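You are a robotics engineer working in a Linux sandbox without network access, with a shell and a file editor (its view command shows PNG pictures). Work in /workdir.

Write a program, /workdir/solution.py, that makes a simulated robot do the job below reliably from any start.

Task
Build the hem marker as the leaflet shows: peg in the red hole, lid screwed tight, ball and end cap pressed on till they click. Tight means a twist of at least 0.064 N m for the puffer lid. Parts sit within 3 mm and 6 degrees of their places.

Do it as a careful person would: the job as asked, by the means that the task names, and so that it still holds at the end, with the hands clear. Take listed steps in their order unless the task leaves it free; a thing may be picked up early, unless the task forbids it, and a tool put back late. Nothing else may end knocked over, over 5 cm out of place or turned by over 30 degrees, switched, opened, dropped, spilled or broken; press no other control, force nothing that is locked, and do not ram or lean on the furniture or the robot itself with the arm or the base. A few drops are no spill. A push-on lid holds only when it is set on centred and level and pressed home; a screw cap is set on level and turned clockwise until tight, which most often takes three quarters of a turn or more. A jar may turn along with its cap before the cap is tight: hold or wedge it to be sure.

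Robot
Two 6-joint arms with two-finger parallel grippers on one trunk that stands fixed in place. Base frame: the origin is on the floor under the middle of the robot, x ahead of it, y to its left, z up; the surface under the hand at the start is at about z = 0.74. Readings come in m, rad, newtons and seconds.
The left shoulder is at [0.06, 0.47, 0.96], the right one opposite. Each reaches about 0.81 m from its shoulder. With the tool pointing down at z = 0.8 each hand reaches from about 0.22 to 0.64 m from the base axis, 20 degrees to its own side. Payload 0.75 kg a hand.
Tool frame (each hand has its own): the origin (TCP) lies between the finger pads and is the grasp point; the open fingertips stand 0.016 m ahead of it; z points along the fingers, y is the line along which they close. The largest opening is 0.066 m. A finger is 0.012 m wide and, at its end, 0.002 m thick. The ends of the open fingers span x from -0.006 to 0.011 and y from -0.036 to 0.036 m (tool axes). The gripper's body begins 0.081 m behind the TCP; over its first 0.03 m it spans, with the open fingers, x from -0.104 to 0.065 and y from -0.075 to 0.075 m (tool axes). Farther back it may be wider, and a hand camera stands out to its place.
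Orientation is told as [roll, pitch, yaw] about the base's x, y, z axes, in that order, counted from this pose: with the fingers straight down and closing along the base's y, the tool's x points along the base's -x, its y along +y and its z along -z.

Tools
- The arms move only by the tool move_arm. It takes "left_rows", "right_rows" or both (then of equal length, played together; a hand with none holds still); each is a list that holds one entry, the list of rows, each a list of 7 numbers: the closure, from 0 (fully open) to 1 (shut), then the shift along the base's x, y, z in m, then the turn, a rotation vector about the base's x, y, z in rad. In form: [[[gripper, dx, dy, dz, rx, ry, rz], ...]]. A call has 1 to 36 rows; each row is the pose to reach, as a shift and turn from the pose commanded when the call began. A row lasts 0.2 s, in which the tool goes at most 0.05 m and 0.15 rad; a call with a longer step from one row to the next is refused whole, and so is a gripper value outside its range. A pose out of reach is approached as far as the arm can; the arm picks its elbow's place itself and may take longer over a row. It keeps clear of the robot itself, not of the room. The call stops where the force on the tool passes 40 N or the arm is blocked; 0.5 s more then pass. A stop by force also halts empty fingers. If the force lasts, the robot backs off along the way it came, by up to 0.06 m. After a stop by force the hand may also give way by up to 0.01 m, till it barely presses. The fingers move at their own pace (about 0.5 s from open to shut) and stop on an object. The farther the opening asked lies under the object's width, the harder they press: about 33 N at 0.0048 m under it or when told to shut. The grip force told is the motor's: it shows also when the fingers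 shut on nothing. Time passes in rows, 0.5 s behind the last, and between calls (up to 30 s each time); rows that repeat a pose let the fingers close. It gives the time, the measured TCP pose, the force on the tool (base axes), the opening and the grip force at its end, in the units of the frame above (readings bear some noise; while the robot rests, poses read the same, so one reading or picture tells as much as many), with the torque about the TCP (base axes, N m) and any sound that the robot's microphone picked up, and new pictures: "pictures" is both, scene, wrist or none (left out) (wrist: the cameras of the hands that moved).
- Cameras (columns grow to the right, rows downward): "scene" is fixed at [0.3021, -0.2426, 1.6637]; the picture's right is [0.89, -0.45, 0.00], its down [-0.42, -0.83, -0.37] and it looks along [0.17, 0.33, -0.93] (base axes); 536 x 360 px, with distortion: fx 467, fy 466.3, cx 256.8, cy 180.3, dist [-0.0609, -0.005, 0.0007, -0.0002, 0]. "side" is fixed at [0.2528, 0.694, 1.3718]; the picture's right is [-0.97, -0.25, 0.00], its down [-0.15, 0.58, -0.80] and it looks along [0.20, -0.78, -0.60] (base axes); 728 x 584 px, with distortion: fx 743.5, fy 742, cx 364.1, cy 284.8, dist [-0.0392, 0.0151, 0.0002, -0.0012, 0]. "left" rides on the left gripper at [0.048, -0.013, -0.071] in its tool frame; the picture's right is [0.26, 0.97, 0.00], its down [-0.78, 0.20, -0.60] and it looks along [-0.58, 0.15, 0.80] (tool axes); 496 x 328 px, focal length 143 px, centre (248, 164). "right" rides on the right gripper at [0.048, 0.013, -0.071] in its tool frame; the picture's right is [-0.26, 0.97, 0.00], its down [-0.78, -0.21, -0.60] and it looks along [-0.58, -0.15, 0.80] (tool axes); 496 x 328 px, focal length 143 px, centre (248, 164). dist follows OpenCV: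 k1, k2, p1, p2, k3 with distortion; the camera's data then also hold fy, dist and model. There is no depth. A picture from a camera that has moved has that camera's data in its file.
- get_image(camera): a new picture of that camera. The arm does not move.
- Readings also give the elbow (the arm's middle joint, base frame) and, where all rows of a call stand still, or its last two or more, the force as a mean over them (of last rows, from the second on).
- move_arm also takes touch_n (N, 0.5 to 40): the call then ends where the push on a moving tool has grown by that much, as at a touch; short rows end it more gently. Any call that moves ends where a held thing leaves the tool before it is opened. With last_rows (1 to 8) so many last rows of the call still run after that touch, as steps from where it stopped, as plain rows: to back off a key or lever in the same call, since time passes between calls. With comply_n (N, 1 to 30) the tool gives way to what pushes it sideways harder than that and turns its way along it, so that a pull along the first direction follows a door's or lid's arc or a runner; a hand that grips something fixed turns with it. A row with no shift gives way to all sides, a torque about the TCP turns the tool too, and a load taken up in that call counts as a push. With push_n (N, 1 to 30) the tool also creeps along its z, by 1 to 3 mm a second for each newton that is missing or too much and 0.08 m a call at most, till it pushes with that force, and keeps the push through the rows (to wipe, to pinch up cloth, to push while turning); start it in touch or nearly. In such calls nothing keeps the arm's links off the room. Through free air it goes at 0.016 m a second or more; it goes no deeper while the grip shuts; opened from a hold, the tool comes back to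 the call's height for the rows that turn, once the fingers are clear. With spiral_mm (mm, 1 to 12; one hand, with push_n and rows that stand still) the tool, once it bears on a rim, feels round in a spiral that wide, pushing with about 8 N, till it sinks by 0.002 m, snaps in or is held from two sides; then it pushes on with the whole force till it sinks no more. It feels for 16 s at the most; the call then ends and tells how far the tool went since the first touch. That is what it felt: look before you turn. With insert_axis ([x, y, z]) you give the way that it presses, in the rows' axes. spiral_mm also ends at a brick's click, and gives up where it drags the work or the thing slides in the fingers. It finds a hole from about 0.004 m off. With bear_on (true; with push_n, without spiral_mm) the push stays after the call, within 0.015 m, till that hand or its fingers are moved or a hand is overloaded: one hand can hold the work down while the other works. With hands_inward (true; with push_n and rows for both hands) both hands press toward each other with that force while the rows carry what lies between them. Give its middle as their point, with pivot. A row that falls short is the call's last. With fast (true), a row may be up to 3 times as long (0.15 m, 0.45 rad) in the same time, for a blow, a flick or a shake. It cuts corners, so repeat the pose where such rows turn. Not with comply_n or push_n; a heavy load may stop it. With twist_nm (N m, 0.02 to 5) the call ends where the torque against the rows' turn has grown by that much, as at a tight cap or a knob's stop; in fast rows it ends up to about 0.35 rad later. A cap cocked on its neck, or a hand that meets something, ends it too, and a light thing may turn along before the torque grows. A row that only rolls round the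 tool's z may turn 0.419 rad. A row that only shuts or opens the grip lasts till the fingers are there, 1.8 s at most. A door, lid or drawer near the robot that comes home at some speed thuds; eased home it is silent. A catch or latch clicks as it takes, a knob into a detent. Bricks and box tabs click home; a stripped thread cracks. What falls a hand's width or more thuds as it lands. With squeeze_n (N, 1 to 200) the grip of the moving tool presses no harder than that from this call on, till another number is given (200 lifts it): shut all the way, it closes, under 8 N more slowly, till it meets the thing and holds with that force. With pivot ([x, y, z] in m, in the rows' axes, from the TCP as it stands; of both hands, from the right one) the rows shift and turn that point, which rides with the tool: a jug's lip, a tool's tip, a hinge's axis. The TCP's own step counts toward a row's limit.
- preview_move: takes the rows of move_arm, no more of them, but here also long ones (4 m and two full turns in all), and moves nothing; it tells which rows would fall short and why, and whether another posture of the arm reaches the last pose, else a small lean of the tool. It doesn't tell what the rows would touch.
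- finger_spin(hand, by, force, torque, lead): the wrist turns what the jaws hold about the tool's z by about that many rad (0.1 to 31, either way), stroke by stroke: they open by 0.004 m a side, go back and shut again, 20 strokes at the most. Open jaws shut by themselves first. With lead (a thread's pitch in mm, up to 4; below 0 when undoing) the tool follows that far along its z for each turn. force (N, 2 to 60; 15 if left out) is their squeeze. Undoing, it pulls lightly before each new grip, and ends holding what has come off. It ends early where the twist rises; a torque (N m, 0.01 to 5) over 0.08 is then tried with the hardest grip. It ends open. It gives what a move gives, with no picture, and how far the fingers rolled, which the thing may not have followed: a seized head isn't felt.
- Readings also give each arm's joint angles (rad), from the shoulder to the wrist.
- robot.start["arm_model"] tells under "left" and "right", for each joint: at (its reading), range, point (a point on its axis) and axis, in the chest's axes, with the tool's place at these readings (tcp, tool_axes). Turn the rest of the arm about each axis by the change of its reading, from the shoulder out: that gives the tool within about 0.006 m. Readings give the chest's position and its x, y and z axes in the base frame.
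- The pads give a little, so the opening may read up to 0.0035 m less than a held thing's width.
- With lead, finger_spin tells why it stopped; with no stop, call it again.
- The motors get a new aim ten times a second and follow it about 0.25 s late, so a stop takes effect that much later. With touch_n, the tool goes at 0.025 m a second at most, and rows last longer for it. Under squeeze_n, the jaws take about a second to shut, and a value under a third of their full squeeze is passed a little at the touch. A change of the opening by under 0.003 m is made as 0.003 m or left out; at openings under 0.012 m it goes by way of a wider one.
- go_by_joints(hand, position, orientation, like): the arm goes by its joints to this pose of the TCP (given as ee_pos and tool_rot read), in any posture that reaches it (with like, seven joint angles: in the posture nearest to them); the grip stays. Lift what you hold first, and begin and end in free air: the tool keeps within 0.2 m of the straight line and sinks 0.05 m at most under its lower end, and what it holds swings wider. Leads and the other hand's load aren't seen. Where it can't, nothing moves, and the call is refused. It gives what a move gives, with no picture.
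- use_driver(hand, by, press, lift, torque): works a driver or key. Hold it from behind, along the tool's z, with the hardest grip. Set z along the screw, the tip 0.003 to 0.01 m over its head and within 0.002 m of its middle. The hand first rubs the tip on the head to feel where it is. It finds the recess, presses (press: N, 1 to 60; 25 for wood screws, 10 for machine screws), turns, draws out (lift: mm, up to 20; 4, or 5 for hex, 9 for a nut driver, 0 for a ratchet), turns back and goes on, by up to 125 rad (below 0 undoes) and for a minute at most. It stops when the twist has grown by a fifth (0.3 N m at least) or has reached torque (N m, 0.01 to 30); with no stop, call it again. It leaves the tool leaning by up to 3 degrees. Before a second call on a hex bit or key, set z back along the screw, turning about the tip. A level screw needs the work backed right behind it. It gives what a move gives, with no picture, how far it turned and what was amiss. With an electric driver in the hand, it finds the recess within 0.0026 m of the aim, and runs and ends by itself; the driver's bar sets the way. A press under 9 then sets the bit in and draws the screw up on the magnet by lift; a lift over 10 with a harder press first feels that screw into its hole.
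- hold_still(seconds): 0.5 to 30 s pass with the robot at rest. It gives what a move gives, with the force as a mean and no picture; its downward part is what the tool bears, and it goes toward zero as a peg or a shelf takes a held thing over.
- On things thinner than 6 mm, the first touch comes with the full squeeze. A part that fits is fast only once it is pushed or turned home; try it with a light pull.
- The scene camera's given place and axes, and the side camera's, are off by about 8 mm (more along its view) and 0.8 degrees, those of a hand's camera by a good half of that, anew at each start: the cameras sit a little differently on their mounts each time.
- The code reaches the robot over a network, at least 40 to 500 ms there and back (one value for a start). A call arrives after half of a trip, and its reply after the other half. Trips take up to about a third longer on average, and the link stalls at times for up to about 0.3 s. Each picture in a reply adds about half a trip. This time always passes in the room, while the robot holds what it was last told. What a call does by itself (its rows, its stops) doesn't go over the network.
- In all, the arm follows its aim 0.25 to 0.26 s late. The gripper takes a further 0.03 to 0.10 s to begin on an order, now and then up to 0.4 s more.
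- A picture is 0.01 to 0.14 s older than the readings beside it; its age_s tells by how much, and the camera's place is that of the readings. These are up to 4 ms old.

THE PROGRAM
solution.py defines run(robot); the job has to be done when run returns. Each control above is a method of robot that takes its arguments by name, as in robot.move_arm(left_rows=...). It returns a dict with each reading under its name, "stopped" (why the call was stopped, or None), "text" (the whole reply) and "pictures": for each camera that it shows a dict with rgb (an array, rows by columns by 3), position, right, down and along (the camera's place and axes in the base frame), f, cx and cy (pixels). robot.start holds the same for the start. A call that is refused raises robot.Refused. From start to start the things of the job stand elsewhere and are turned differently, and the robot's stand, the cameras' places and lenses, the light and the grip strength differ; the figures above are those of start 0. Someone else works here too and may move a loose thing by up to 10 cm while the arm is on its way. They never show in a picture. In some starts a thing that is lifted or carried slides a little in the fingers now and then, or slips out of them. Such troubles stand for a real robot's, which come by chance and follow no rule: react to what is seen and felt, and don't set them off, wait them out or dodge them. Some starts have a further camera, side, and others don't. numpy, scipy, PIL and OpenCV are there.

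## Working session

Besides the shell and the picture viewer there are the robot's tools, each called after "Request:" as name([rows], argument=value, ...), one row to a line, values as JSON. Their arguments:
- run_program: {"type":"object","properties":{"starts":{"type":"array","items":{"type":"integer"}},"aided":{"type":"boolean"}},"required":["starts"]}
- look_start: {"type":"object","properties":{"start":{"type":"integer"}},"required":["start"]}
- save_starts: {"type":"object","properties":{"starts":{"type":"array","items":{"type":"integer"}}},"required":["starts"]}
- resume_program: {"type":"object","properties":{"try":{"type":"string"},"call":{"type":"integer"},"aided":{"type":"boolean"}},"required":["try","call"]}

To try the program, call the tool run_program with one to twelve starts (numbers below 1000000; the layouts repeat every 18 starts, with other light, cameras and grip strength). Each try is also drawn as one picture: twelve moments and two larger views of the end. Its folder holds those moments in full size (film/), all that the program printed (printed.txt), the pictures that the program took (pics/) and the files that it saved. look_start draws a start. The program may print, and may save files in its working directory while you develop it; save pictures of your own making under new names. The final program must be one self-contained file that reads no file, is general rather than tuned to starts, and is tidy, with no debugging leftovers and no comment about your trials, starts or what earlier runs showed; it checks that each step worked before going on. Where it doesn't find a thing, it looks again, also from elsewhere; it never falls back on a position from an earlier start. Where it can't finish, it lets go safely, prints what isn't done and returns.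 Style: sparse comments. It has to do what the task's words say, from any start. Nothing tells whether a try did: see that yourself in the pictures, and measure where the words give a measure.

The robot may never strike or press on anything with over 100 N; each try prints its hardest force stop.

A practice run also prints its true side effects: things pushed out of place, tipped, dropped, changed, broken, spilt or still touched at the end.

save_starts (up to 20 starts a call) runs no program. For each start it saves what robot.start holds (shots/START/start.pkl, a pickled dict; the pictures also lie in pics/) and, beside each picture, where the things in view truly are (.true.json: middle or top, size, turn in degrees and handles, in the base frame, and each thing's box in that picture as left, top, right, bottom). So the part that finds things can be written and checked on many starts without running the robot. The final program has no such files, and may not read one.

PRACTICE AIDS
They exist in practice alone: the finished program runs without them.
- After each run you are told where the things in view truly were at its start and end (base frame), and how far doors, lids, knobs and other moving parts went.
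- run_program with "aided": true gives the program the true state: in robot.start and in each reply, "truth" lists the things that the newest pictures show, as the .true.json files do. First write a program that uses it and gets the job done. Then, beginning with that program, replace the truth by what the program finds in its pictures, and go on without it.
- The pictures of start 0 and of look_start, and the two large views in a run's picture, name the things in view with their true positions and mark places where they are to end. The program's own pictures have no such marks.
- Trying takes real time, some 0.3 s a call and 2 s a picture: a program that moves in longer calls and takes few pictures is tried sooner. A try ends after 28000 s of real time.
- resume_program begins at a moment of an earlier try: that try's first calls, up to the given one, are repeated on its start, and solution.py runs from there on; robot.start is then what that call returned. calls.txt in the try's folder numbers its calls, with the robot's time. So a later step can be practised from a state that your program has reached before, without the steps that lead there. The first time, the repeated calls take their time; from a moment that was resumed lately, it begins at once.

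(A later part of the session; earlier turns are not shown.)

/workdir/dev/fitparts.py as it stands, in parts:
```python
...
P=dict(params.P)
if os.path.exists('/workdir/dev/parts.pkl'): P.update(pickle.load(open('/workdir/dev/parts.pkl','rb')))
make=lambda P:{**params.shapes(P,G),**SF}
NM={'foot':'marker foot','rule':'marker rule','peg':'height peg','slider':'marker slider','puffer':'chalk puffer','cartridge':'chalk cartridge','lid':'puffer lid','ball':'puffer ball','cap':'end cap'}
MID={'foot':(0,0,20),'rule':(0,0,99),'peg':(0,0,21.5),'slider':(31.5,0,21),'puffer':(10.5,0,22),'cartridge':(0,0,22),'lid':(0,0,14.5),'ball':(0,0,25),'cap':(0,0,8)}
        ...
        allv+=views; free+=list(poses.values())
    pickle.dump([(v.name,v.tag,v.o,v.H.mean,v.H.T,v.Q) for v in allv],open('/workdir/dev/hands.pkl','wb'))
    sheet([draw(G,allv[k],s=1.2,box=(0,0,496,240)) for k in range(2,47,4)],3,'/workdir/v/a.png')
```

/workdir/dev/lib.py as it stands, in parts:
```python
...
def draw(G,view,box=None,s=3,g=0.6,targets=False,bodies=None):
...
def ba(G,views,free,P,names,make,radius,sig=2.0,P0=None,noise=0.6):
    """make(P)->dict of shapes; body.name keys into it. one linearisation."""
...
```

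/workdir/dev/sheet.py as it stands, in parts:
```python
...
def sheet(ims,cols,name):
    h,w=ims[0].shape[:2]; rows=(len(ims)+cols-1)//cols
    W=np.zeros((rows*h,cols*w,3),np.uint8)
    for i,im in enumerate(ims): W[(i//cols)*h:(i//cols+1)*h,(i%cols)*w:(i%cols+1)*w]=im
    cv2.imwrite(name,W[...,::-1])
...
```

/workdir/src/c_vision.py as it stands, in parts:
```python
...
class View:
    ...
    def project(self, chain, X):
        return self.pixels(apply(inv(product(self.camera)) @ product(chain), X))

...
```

View /workdir/v/a.png

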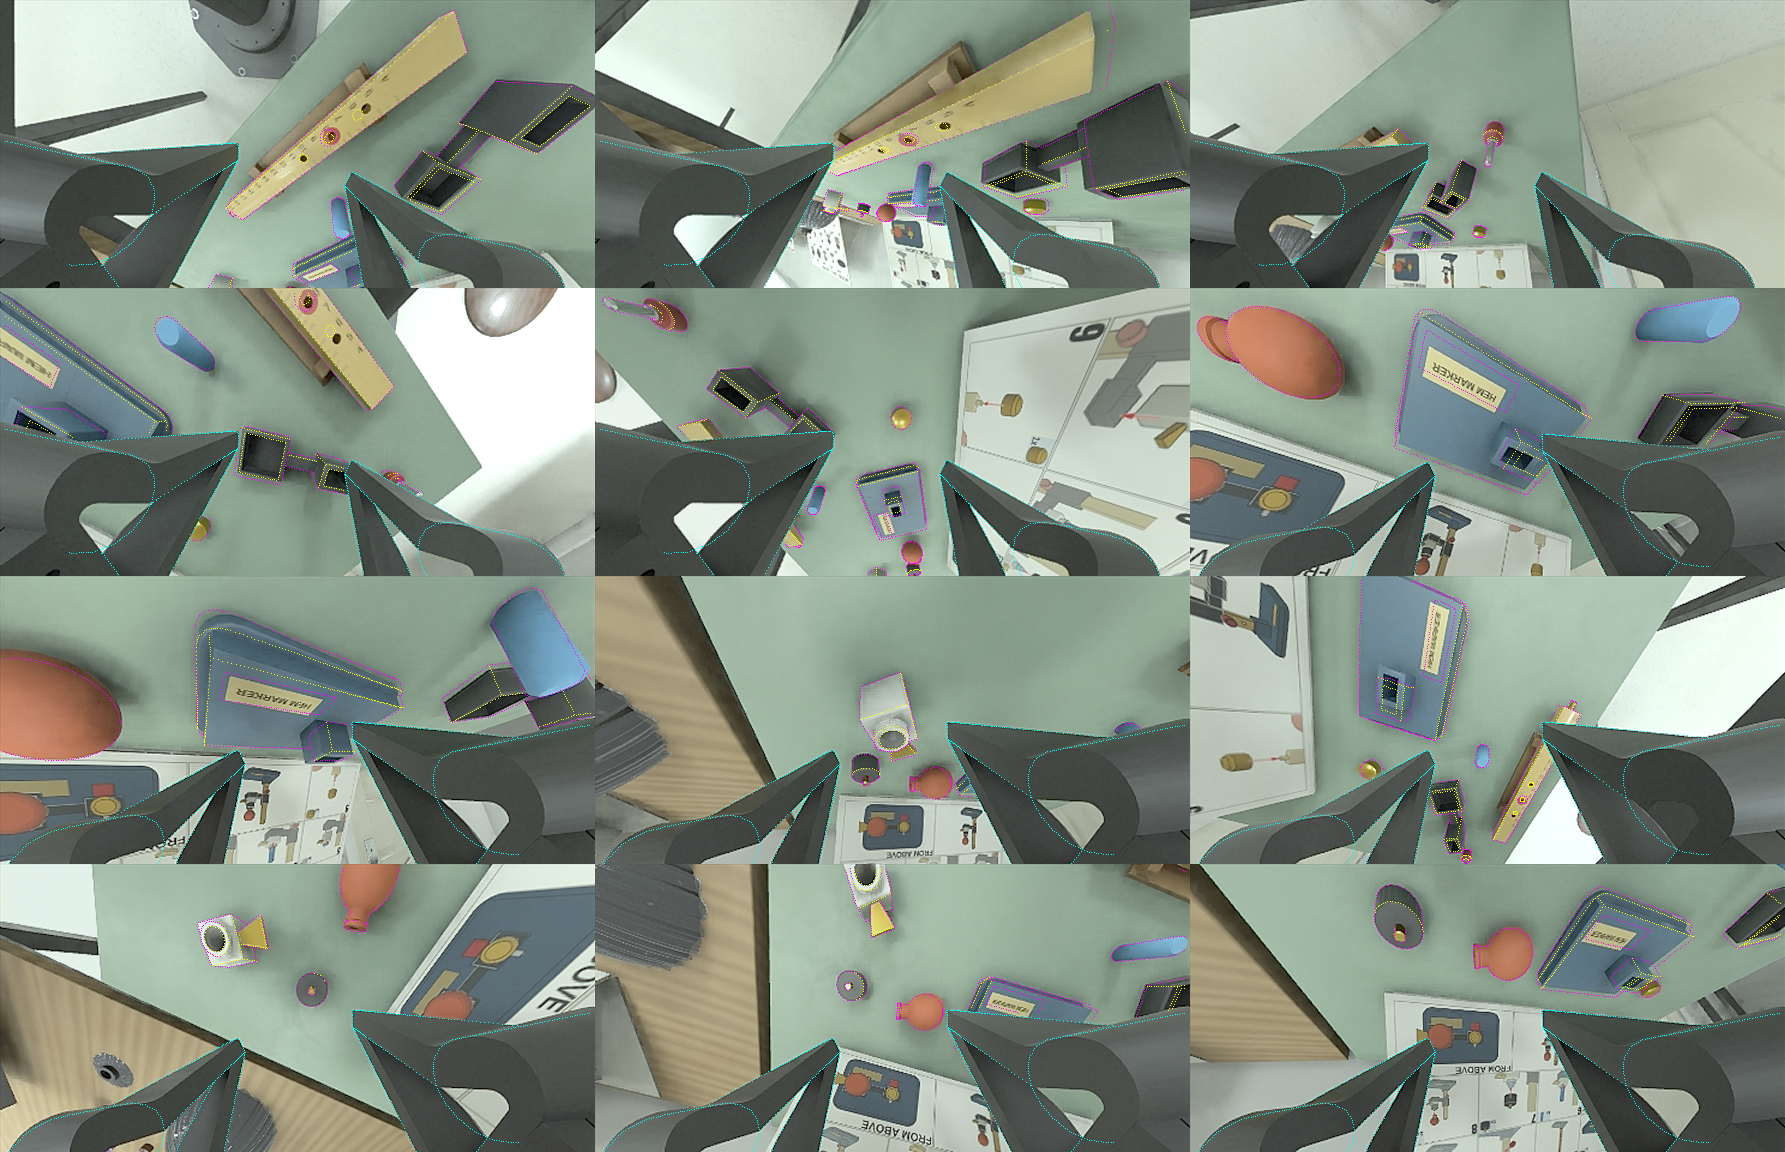

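```bash
cd /workdir/dev; python3 - <<'EOF'
s=open('fitparts.py').read()
s=s[:s.index("    pickle.dump([(v.name")]+'''    allv=[v for v in allv if v.Q>0.38]; free+=[v.H for v in allv]
    names=[n for n in P if n not in FIX]; P0=dict(P)
    for r in RADII: m,sd=ba(G,allv,free,P,names,make,r,4.0,P0); print(r,round(m,3),end='; ',flush=True)
    print(); print(' '.join(f'{n}={P[n]:.2f}({sd.get(n,0):.2f})' for n in P)); pickle.dump(P,open('/workdir/dev/parts.pkl','wb'))
    S=make(P)
    for v in allv:
        for b in v.bodies: b.shape=S[b.name]
    pickle.dump([(v.name,v.tag,v.o,v.H.mean,v.H.T,v.Q,v.run) for v in allv],open('/workdir/dev/hands.pkl','wb'))
    ims=[]
    for n,r in (('foot',80),('slider',55),('puffer',35),('peg',28),('lid',25),('ball',35),('cap',18),('cartridge',25),('rule',60)):
        vs=[v for v in allv if v.tag==NM[n] and v.run==sys.argv[1]]
        for v in (vs[1],vs[3]):
            b=[b for b in v.bodies if b.name==n][0]; u=v.project(b.chain,np.array(MID[n])*MM).round()
            ims.append(cv2.resize(draw(G,v,(u[0]-r,u[1]-r,u[0]+r,u[1]+r),s=300/2/r*1.0001,bodies=[b]),(300,300))[::-1,::-1])
    sheet(ims,6,'/workdir/v/a.png')
'''
s=s.replace("v.tag=t","v.tag=t; v.run=run").replace("BALL=1","BALL=1\nFIX=['f_bx','f_by','r_sl']\nRADII=eval(os.environ.get('RADII','(6,6,5,4,3,2,2,1.5,1.5)'))")
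open('fitparts.py','w').write(s)
import params,pickle
P=dict(params.P); P.update(f_sx=-25,f_lx=28,f_ly=-24,f_lw=27,f_lh=8,r_h0=50,r_h1=75,s_ch=20,f_ux=62,f_uy=42,f_h1=16)
pickle.dump(P,open('parts.pkl','wb'))
EOF
time python3 fitparts.py 005_start5
```

```text
0.95 [0.71 0.71 1.   0.98] left [ 1.39  2.37 -3.36 -0.55  0.18 -0.13]
0.80 [0.73 0.69 0.98 1.  ] right [ 1.15  1.1  -2.06 -0.32  0.05 -0.37]
[0.79 0.5  0.85 0.73 0.84 0.84 0.69 0.78 0.9  0.64 0.85 0.9  0.73 0.7  0.67 0.79 0.84 0.89 0.79 0.76 0.75 0.73 0.52 0.39 0.7  0.56 0.66 0.85 0.75 0.82 0.83 0.81 0.76 0.8  0.8
 0.53 0.75 0.72 0.83 0.82 0.64 0.59 0.71 0.77 0.82 0.64 0.58]
6 0.537; 6 0.412; 5 0.366; 4 0.32; 3 0.267; 2 0.211; 2 0.185; 1.5 0.169; 1.5 0.156; 
f_h0=4.17(0.06) f_r=14.64(0.13) f_ux=60.36(0.04) f_uy=40.21(0.03) f_h1=14.12(0.06) f_sx=-20.33(0.07) f_ox=14.73(0.07) f_oy=11.12(0.05) f_ix=10.39(0.13) f_iy=6.03(0.08) f_h=39.02(0.09) f_lx=28.01(0.07) f_ly=-21.89(0.04) f_lw=25.18(0.07) f_lh=8.14(0.03) f_bx=65.00(0.00) f_by=45.00(0.00) r_w=9.90(0.02) r_t=5.82(0.04) r_l=190.36(0.14) r_sr=2.89(0.09) r_sl=198.00(0.00) r_h0=48.92(0.11) r_h1=74.02(0.09) r_h2=99.09(0.16) r_hr=2.67(0.04) r_ring=5.79(0.05) p_r=7.77(0.04) p_h=12.09(0.18) p_cr=4.00(0.06) p_ch=18.36(0.22) p_pr=2.43(0.06) p_l=42.86(0.28) p_tr=0.96(0.40) s_ox=13.74(0.03) s_oy=9.58(0.03) s_ix=10.21(0.06) s_iy=6.18(0.05) s_h=41.58(0.09) s_c=58.21(0.06) s_co=18.12(0.03) s_ci=15.29(0.04) s_ch=19.48(0.07) s_aw=4.92(0.06) s_a0=0.27(0.19) s_a1=15.12(0.11) j_w=14.75(0.03) j_h=34.26(0.16) j_nr=11.05(0.05) j_nh=43.23(0.16) j_br=8.29(0.05) j_x1=35.97(0.07) j_y0=3.45(0.10) j_y1=10.84(0.07) j_z0=25.54(0.21) j_z1=29.88(0.16) c_r=7.18(0.02) c_l=43.50(0.20) c_tr=5.17(0.16) c_th=40.90(0.19) c_br=5.86(0.20) c_bh=1.86(0.22) l_r=15.05(0.03) l_h=18.31(0.16) l_sr=3.22(0.08) l_sh=27.68(0.26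) b_r=20.32(0.03) b_z=31.30(0.10) b_l=21.53(0.06) b_nr=8.60(0.08) b_lr=9.34(0.07) b_lh=3.70(0.19) e_r=10.68(0.06) e_h=11.48(0.19) e_r1=7.47(3.04) e_h1=13.28(1.46) e_top=15.07(0.45)
real	1m0.755s
user	1m0.850s
sys	0m0.956s
```

View /workdir/v/a.png

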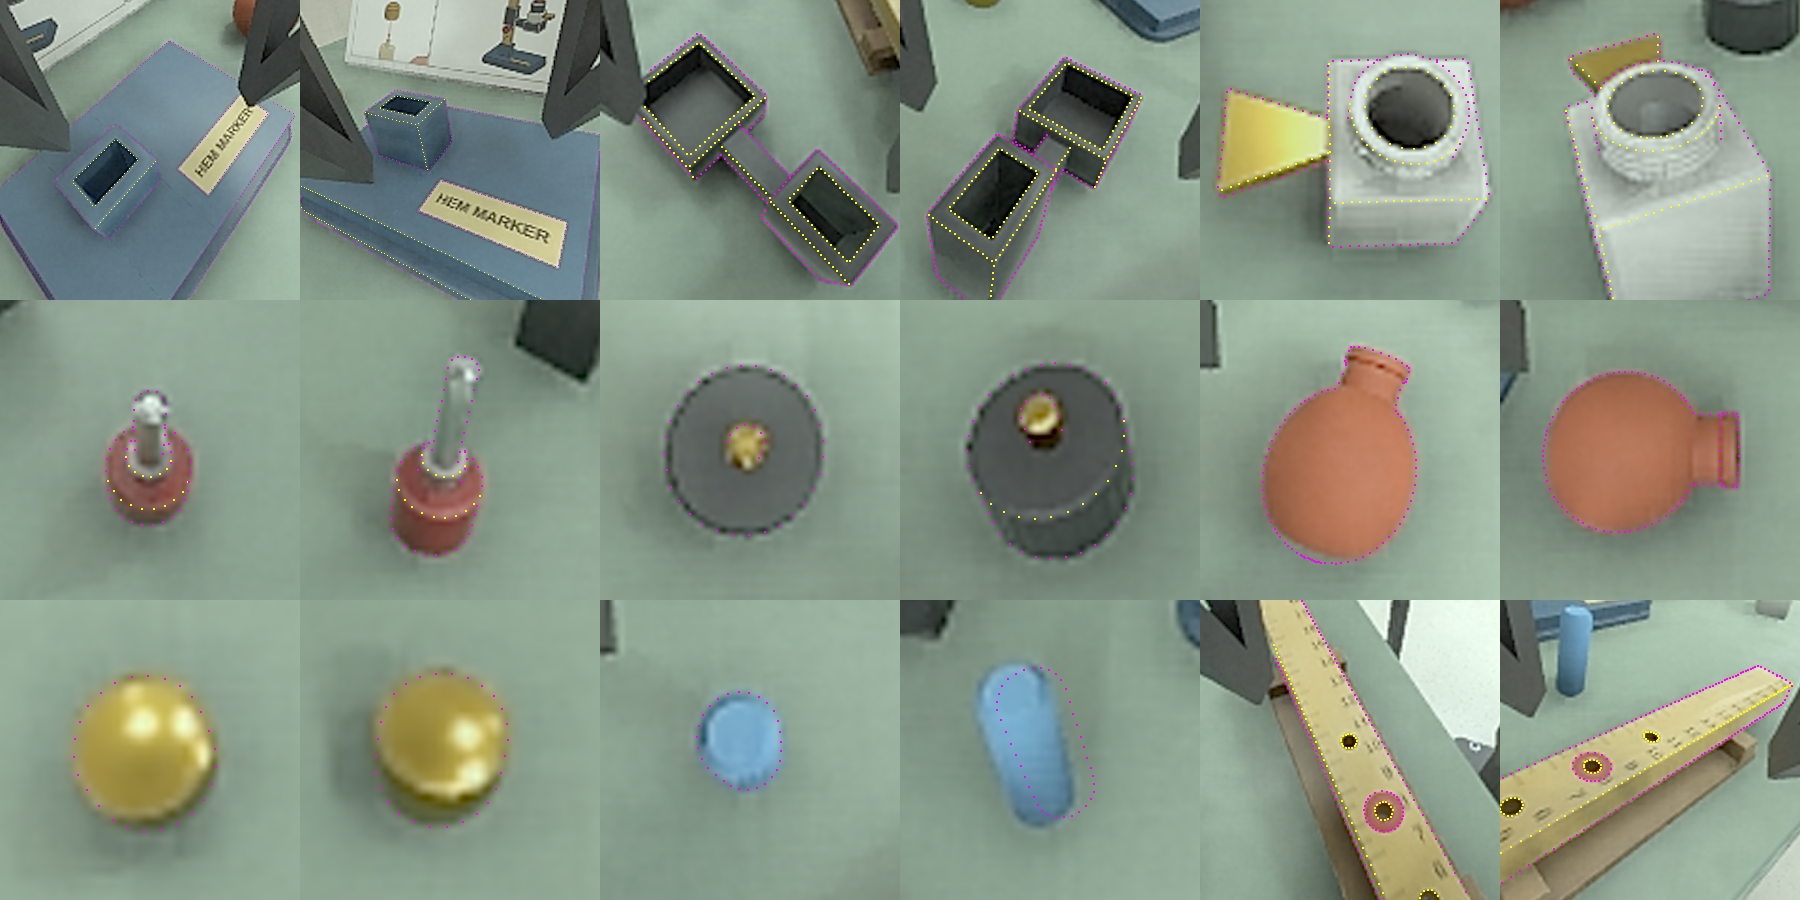

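```bash
cd /workdir; ls -la . src dev runs v; cat src/a_geometry.py
```

```text
.:
total 48
drwxr-xr-x  9 agent agent 4096 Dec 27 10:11 .
drwxr-xr-x 22 root  root  4096 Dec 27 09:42 ..
drwxr-xr-x  2 agent agent 4096 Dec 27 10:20 dev
drwxr-xr-x  2 agent agent 4096 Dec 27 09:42 pics
drwxr-xr-x 10 agent agent 4096 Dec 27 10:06 runs
drwxr-xr-x 20 agent agent 4096 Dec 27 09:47 shots
-rw-r--r--  1 agent agent 6501 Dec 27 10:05 solution.py
drwxr-xr-x  2 agent agent 4096 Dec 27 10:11 src
drwxr-xr-x  3 agent agent 4096 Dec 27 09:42 start0
drwxr-xr-x  2 agent agent 4096 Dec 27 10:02 v

dev:
total 23532
drwxr-xr-x 2 agent agent     4096 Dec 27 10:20 .
drwxr-xr-x 9 agent agent     4096 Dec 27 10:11 ..
-rw-r--r-- 1 agent agent     1540 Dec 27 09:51 base0.py
-rw-r--r-- 1 agent agent      824 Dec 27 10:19 finger.pkl
-rw-r--r-- 1 agent agent     3406 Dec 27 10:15 fitfinger.py
-rw-r--r-- 1 agent agent     4030 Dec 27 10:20 fitparts.py
-rw-r--r-- 1 agent agent 24041752 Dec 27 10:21 hands.pkl
-rw-r--r-- 1 agent agent     1180 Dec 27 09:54 kin0.py
-rw-r--r-- 1 agent agent     2948 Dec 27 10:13 lib.py
-rw-r--r-- 1 agent agent     1425 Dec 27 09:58 mv0.py
-rw-r--r-- 1 agent agent     3126 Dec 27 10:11 params.py
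-rw-r--r-- 1 agent agent     2056 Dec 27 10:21 parts.pkl
-rw-r--r-- 1 agent agent      733 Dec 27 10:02 sheet.py
-rw-r--r-- 1 agent agent     2666 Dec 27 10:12 tri.py

runs:
total 40
drwxr-xr-x 10 agent agent 4096 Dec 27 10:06 .
drwxr-xr-x  9 agent agent 4096 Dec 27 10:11 ..
drwxr-xr-x  3 agent agent 4096 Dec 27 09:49 002_start3
drwxr-xr-x  4 agent agent 4096 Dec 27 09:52 003_start0
drwxr-xr-x  4 agent agent 4096 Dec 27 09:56 004_start0
drwxr-xr-x  4 agent agent 4096 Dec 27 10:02 005_start11
drwxr-xr-x  4 agent agent 4096 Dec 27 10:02 005_start5
drwxr-xr-x  4 agent agent 4096 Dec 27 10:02 005_start6
drwxr-xr-x  4 agent agent 4096 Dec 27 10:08 006_start5
drwxr-xr-x  4 agent agent 4096 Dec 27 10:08 006_start6

src:
total 32
drwxr-xr-x 2 agent agent  4096 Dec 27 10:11 .
drwxr-xr-x 9 agent agent  4096 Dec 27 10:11 ..
-rw-r--r-- 1 agent agent  4882 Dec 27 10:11 a_geometry.py
-rw-r--r-- 1 agent agent 14103 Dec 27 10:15 c_vision.py

v:
total 10384
drwxr-xr-x 2 agent agent    4096 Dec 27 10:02 .
drwxr-xr-x 9 agent agent    4096 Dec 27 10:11 ..
-rw-r--r-- 1 agent agent 1548636 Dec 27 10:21 a.png
-rw-r--r-- 1 agent agent 1322338 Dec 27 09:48 leaf.png
-rw-r--r-- 1 agent agent 2443308 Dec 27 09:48 scenes0.png
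-rw-r--r-- 1 agent agent 2541243 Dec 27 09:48 scenes1.png
-rw-r--r-- 1 agent agent 2759320 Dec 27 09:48 sides.png
import cv2
import numpy as np
from scipy.spatial import ConvexHull

MM = 1e-3
DEG = np.pi / 180
EX, EY, EZ = np.eye(3)
TABLE = 0.74


class Trouble(Exception):
    pass


# ---------------------------------------------------------------- geometry

def unit(v):
    return np.asarray(v, float) / np.linalg.norm(v)


def turn(v):
    return cv2.Rodrigues(np.asarray(v, float))[0]


def rotvec(R):
    v = np.array([R[2, 1] - R[1, 2], R[0, 2] - R[2, 0], R[1, 0] - R[0, 1]]) / 2
    s, c = np.linalg.norm(v), (R[0, 0] + R[1, 1] + R[2, 2] - 1) / 2
    if c < -0.999:
        return cv2.Rodrigues(np.ascontiguousarray(R))[0].ravel()
    return v * (np.arctan2(s, c) / s) if s > 1e-9 else v


def frame(p=(0, 0, 0), R=None):
    T = np.eye(4)
    T[:3, 3] = p
    if R is not None:
        T[:3, :3] = R
    return T


def spin(v):
    return frame(R=turn(v))


def inv(T):
    return frame(-T[:3, :3].T @ T[:3, 3], T[:3, :3].T)


def apply(T, X):
    return np.asarray(X) @ T[:3, :3].T + T[:3, 3]


def nudge(T, xi):
    return T @ frame(xi[:3], turn(xi[3:]))


def gap(A, B):
    D = inv(A) @ B
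    return np.r_[D[:3, 3], rotvec(D[:3, :3])]


def blend(A, B, t):
    return nudge(A, gap(A, B) * t)


def shifted(T, d):
    return frame(T[:3, 3] + d, T[:3, :3])


def heading(v):
    return np.arctan2(v[1], v[0])


def wrap(a):
    return (a + np.pi) % (2 * np.pi) - np.pi


def swing(a, b):
    """The smallest rotation that takes direction a to direction b."""
    n = np.cross(a, b)
    s = np.linalg.norm(n)
    return turn(n / s * np.arctan2(s, a @ b)) if s > 1e-9 else np.eye(3)


class Solid:
    """A convex piece of a shape."""

    def __init__(self, points, colour, creases=True, outlined=True):
        self.points, self.colour = np.asarray(points, float), colour
        hull = ConvexHull(self.points)
        normals = hull.equations[:, :3]
        self.planes = hull.equations[np.unique(hull.equations.round(6), axis=0, return_index=True)[1]]
        face, k = np.nonzero(hull.neighbors > np.arange(len(normals))[:, None])
        n1, n2 = normals[face], normals[hull.neighbors[face, k]]
        bend = (n1 * n2).sum(1)
        keep = (bend < 0.9999) & outlined
        self.ends = np.c_[hull.simplices[face, (k + 1) % 3], hull.simplices[face, (k + 2) % 3]][keep]
        self.n1, self.n2, self.sharp = n1[keep], n2[keep], (bend[keep] < 0.6) & creases
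        self.centre = (self.points.min(0) + self.points.max(0)) / 2
        self.radius = np.linalg.norm(self.points - self.centre, axis=1).max()

    def edges(self, eye):
        """Vertex pairs of the edges that face the eye, and which of them are outline."""
        to_eye = eye - self.points[self.ends[:, 0]]
        f1, f2 = (self.n1 * to_eye).sum(1) > 0, (self.n2 * to_eye).sum(1) > 0
        use = (f1 != f2) | (self.sharp & f1)
        return self.ends[use], (f1 != f2)[use]

    def hides(self, eye, X, grow):
        """Which of the points X lie behind or in this solid, seen from the eye."""
        ray = X - eye
        t = np.clip(ray @ (self.centre - eye) / (ray * ray).sum(1), 0, 1)
        near = np.linalg.norm(eye + ray * t[:, None] - self.centre, axis=1) < self.radius + 2 * max(grow, 0)
        if near.any():
            room = grow - self.planes[:, :3] @ eye - self.planes[:, 3]
            rate = ray[near] @ self.planes[:, :3].T
            cross = room / np.where(np.abs(rate) < 1e-12, 1e-12, rate)
            enter = np.where(rate < 0, cross, 0).max(1)
            near[near] = enter < np.where(rate >= 0, cross, 1).min(1).clip(max=1)
        return near

    def distance(self, X):
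        return (X @ self.planes[:, :3].T + self.planes[:, 3]).max(1)


class Mark:
    """A closed line on a flat face: a label's border or the rim of a hole."""

    def __init__(self, points, normal, colour=None):
        self.points, self.normal, self.colour = np.asarray(points, float), np.asarray(normal, float), colour
        self.centre = self.points.mean(0)
        n = np.arange(len(self.points))
        self.ends = np.c_[n, np.roll(n, -1)]

    def edges(self, eye):
        facing = self.normal @ unit(eye - self.centre) > 0.25
        ends = self.ends if facing else self.ends[:0]
        return ends, np.full(len(ends), self.colour is not None)


def box(x, y, z, colour, **options):
    return Solid(np.array([(a, b, c) for a in x for b in y for c in z]) * MM, colour, **options)


def circle(r, z, n=24):
    a = (np.arange(n) + 0.5) * 2 * np.pi / n
    r = r * (1 + (np.pi / n) ** 2 / 3)
    return np.c_[r * np.cos(a), r * np.sin(a), np.full(n, z)] * MM


def lathe(profile, colour, n=24, **options):
    return Solid(np.vstack([circle(r, z, n) for r, z in profile]), colour, **options)


def oblong(x, y, z, colour=None):
    return Mark(np.array([(x[0], y[0], z), (x[1], y[0], z), (x[1], y[1], z), (x[0], y[1], z)]) * MM, EZ, colour)


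def both(v, mid=0.0):
    return mid - v, mid + v
```

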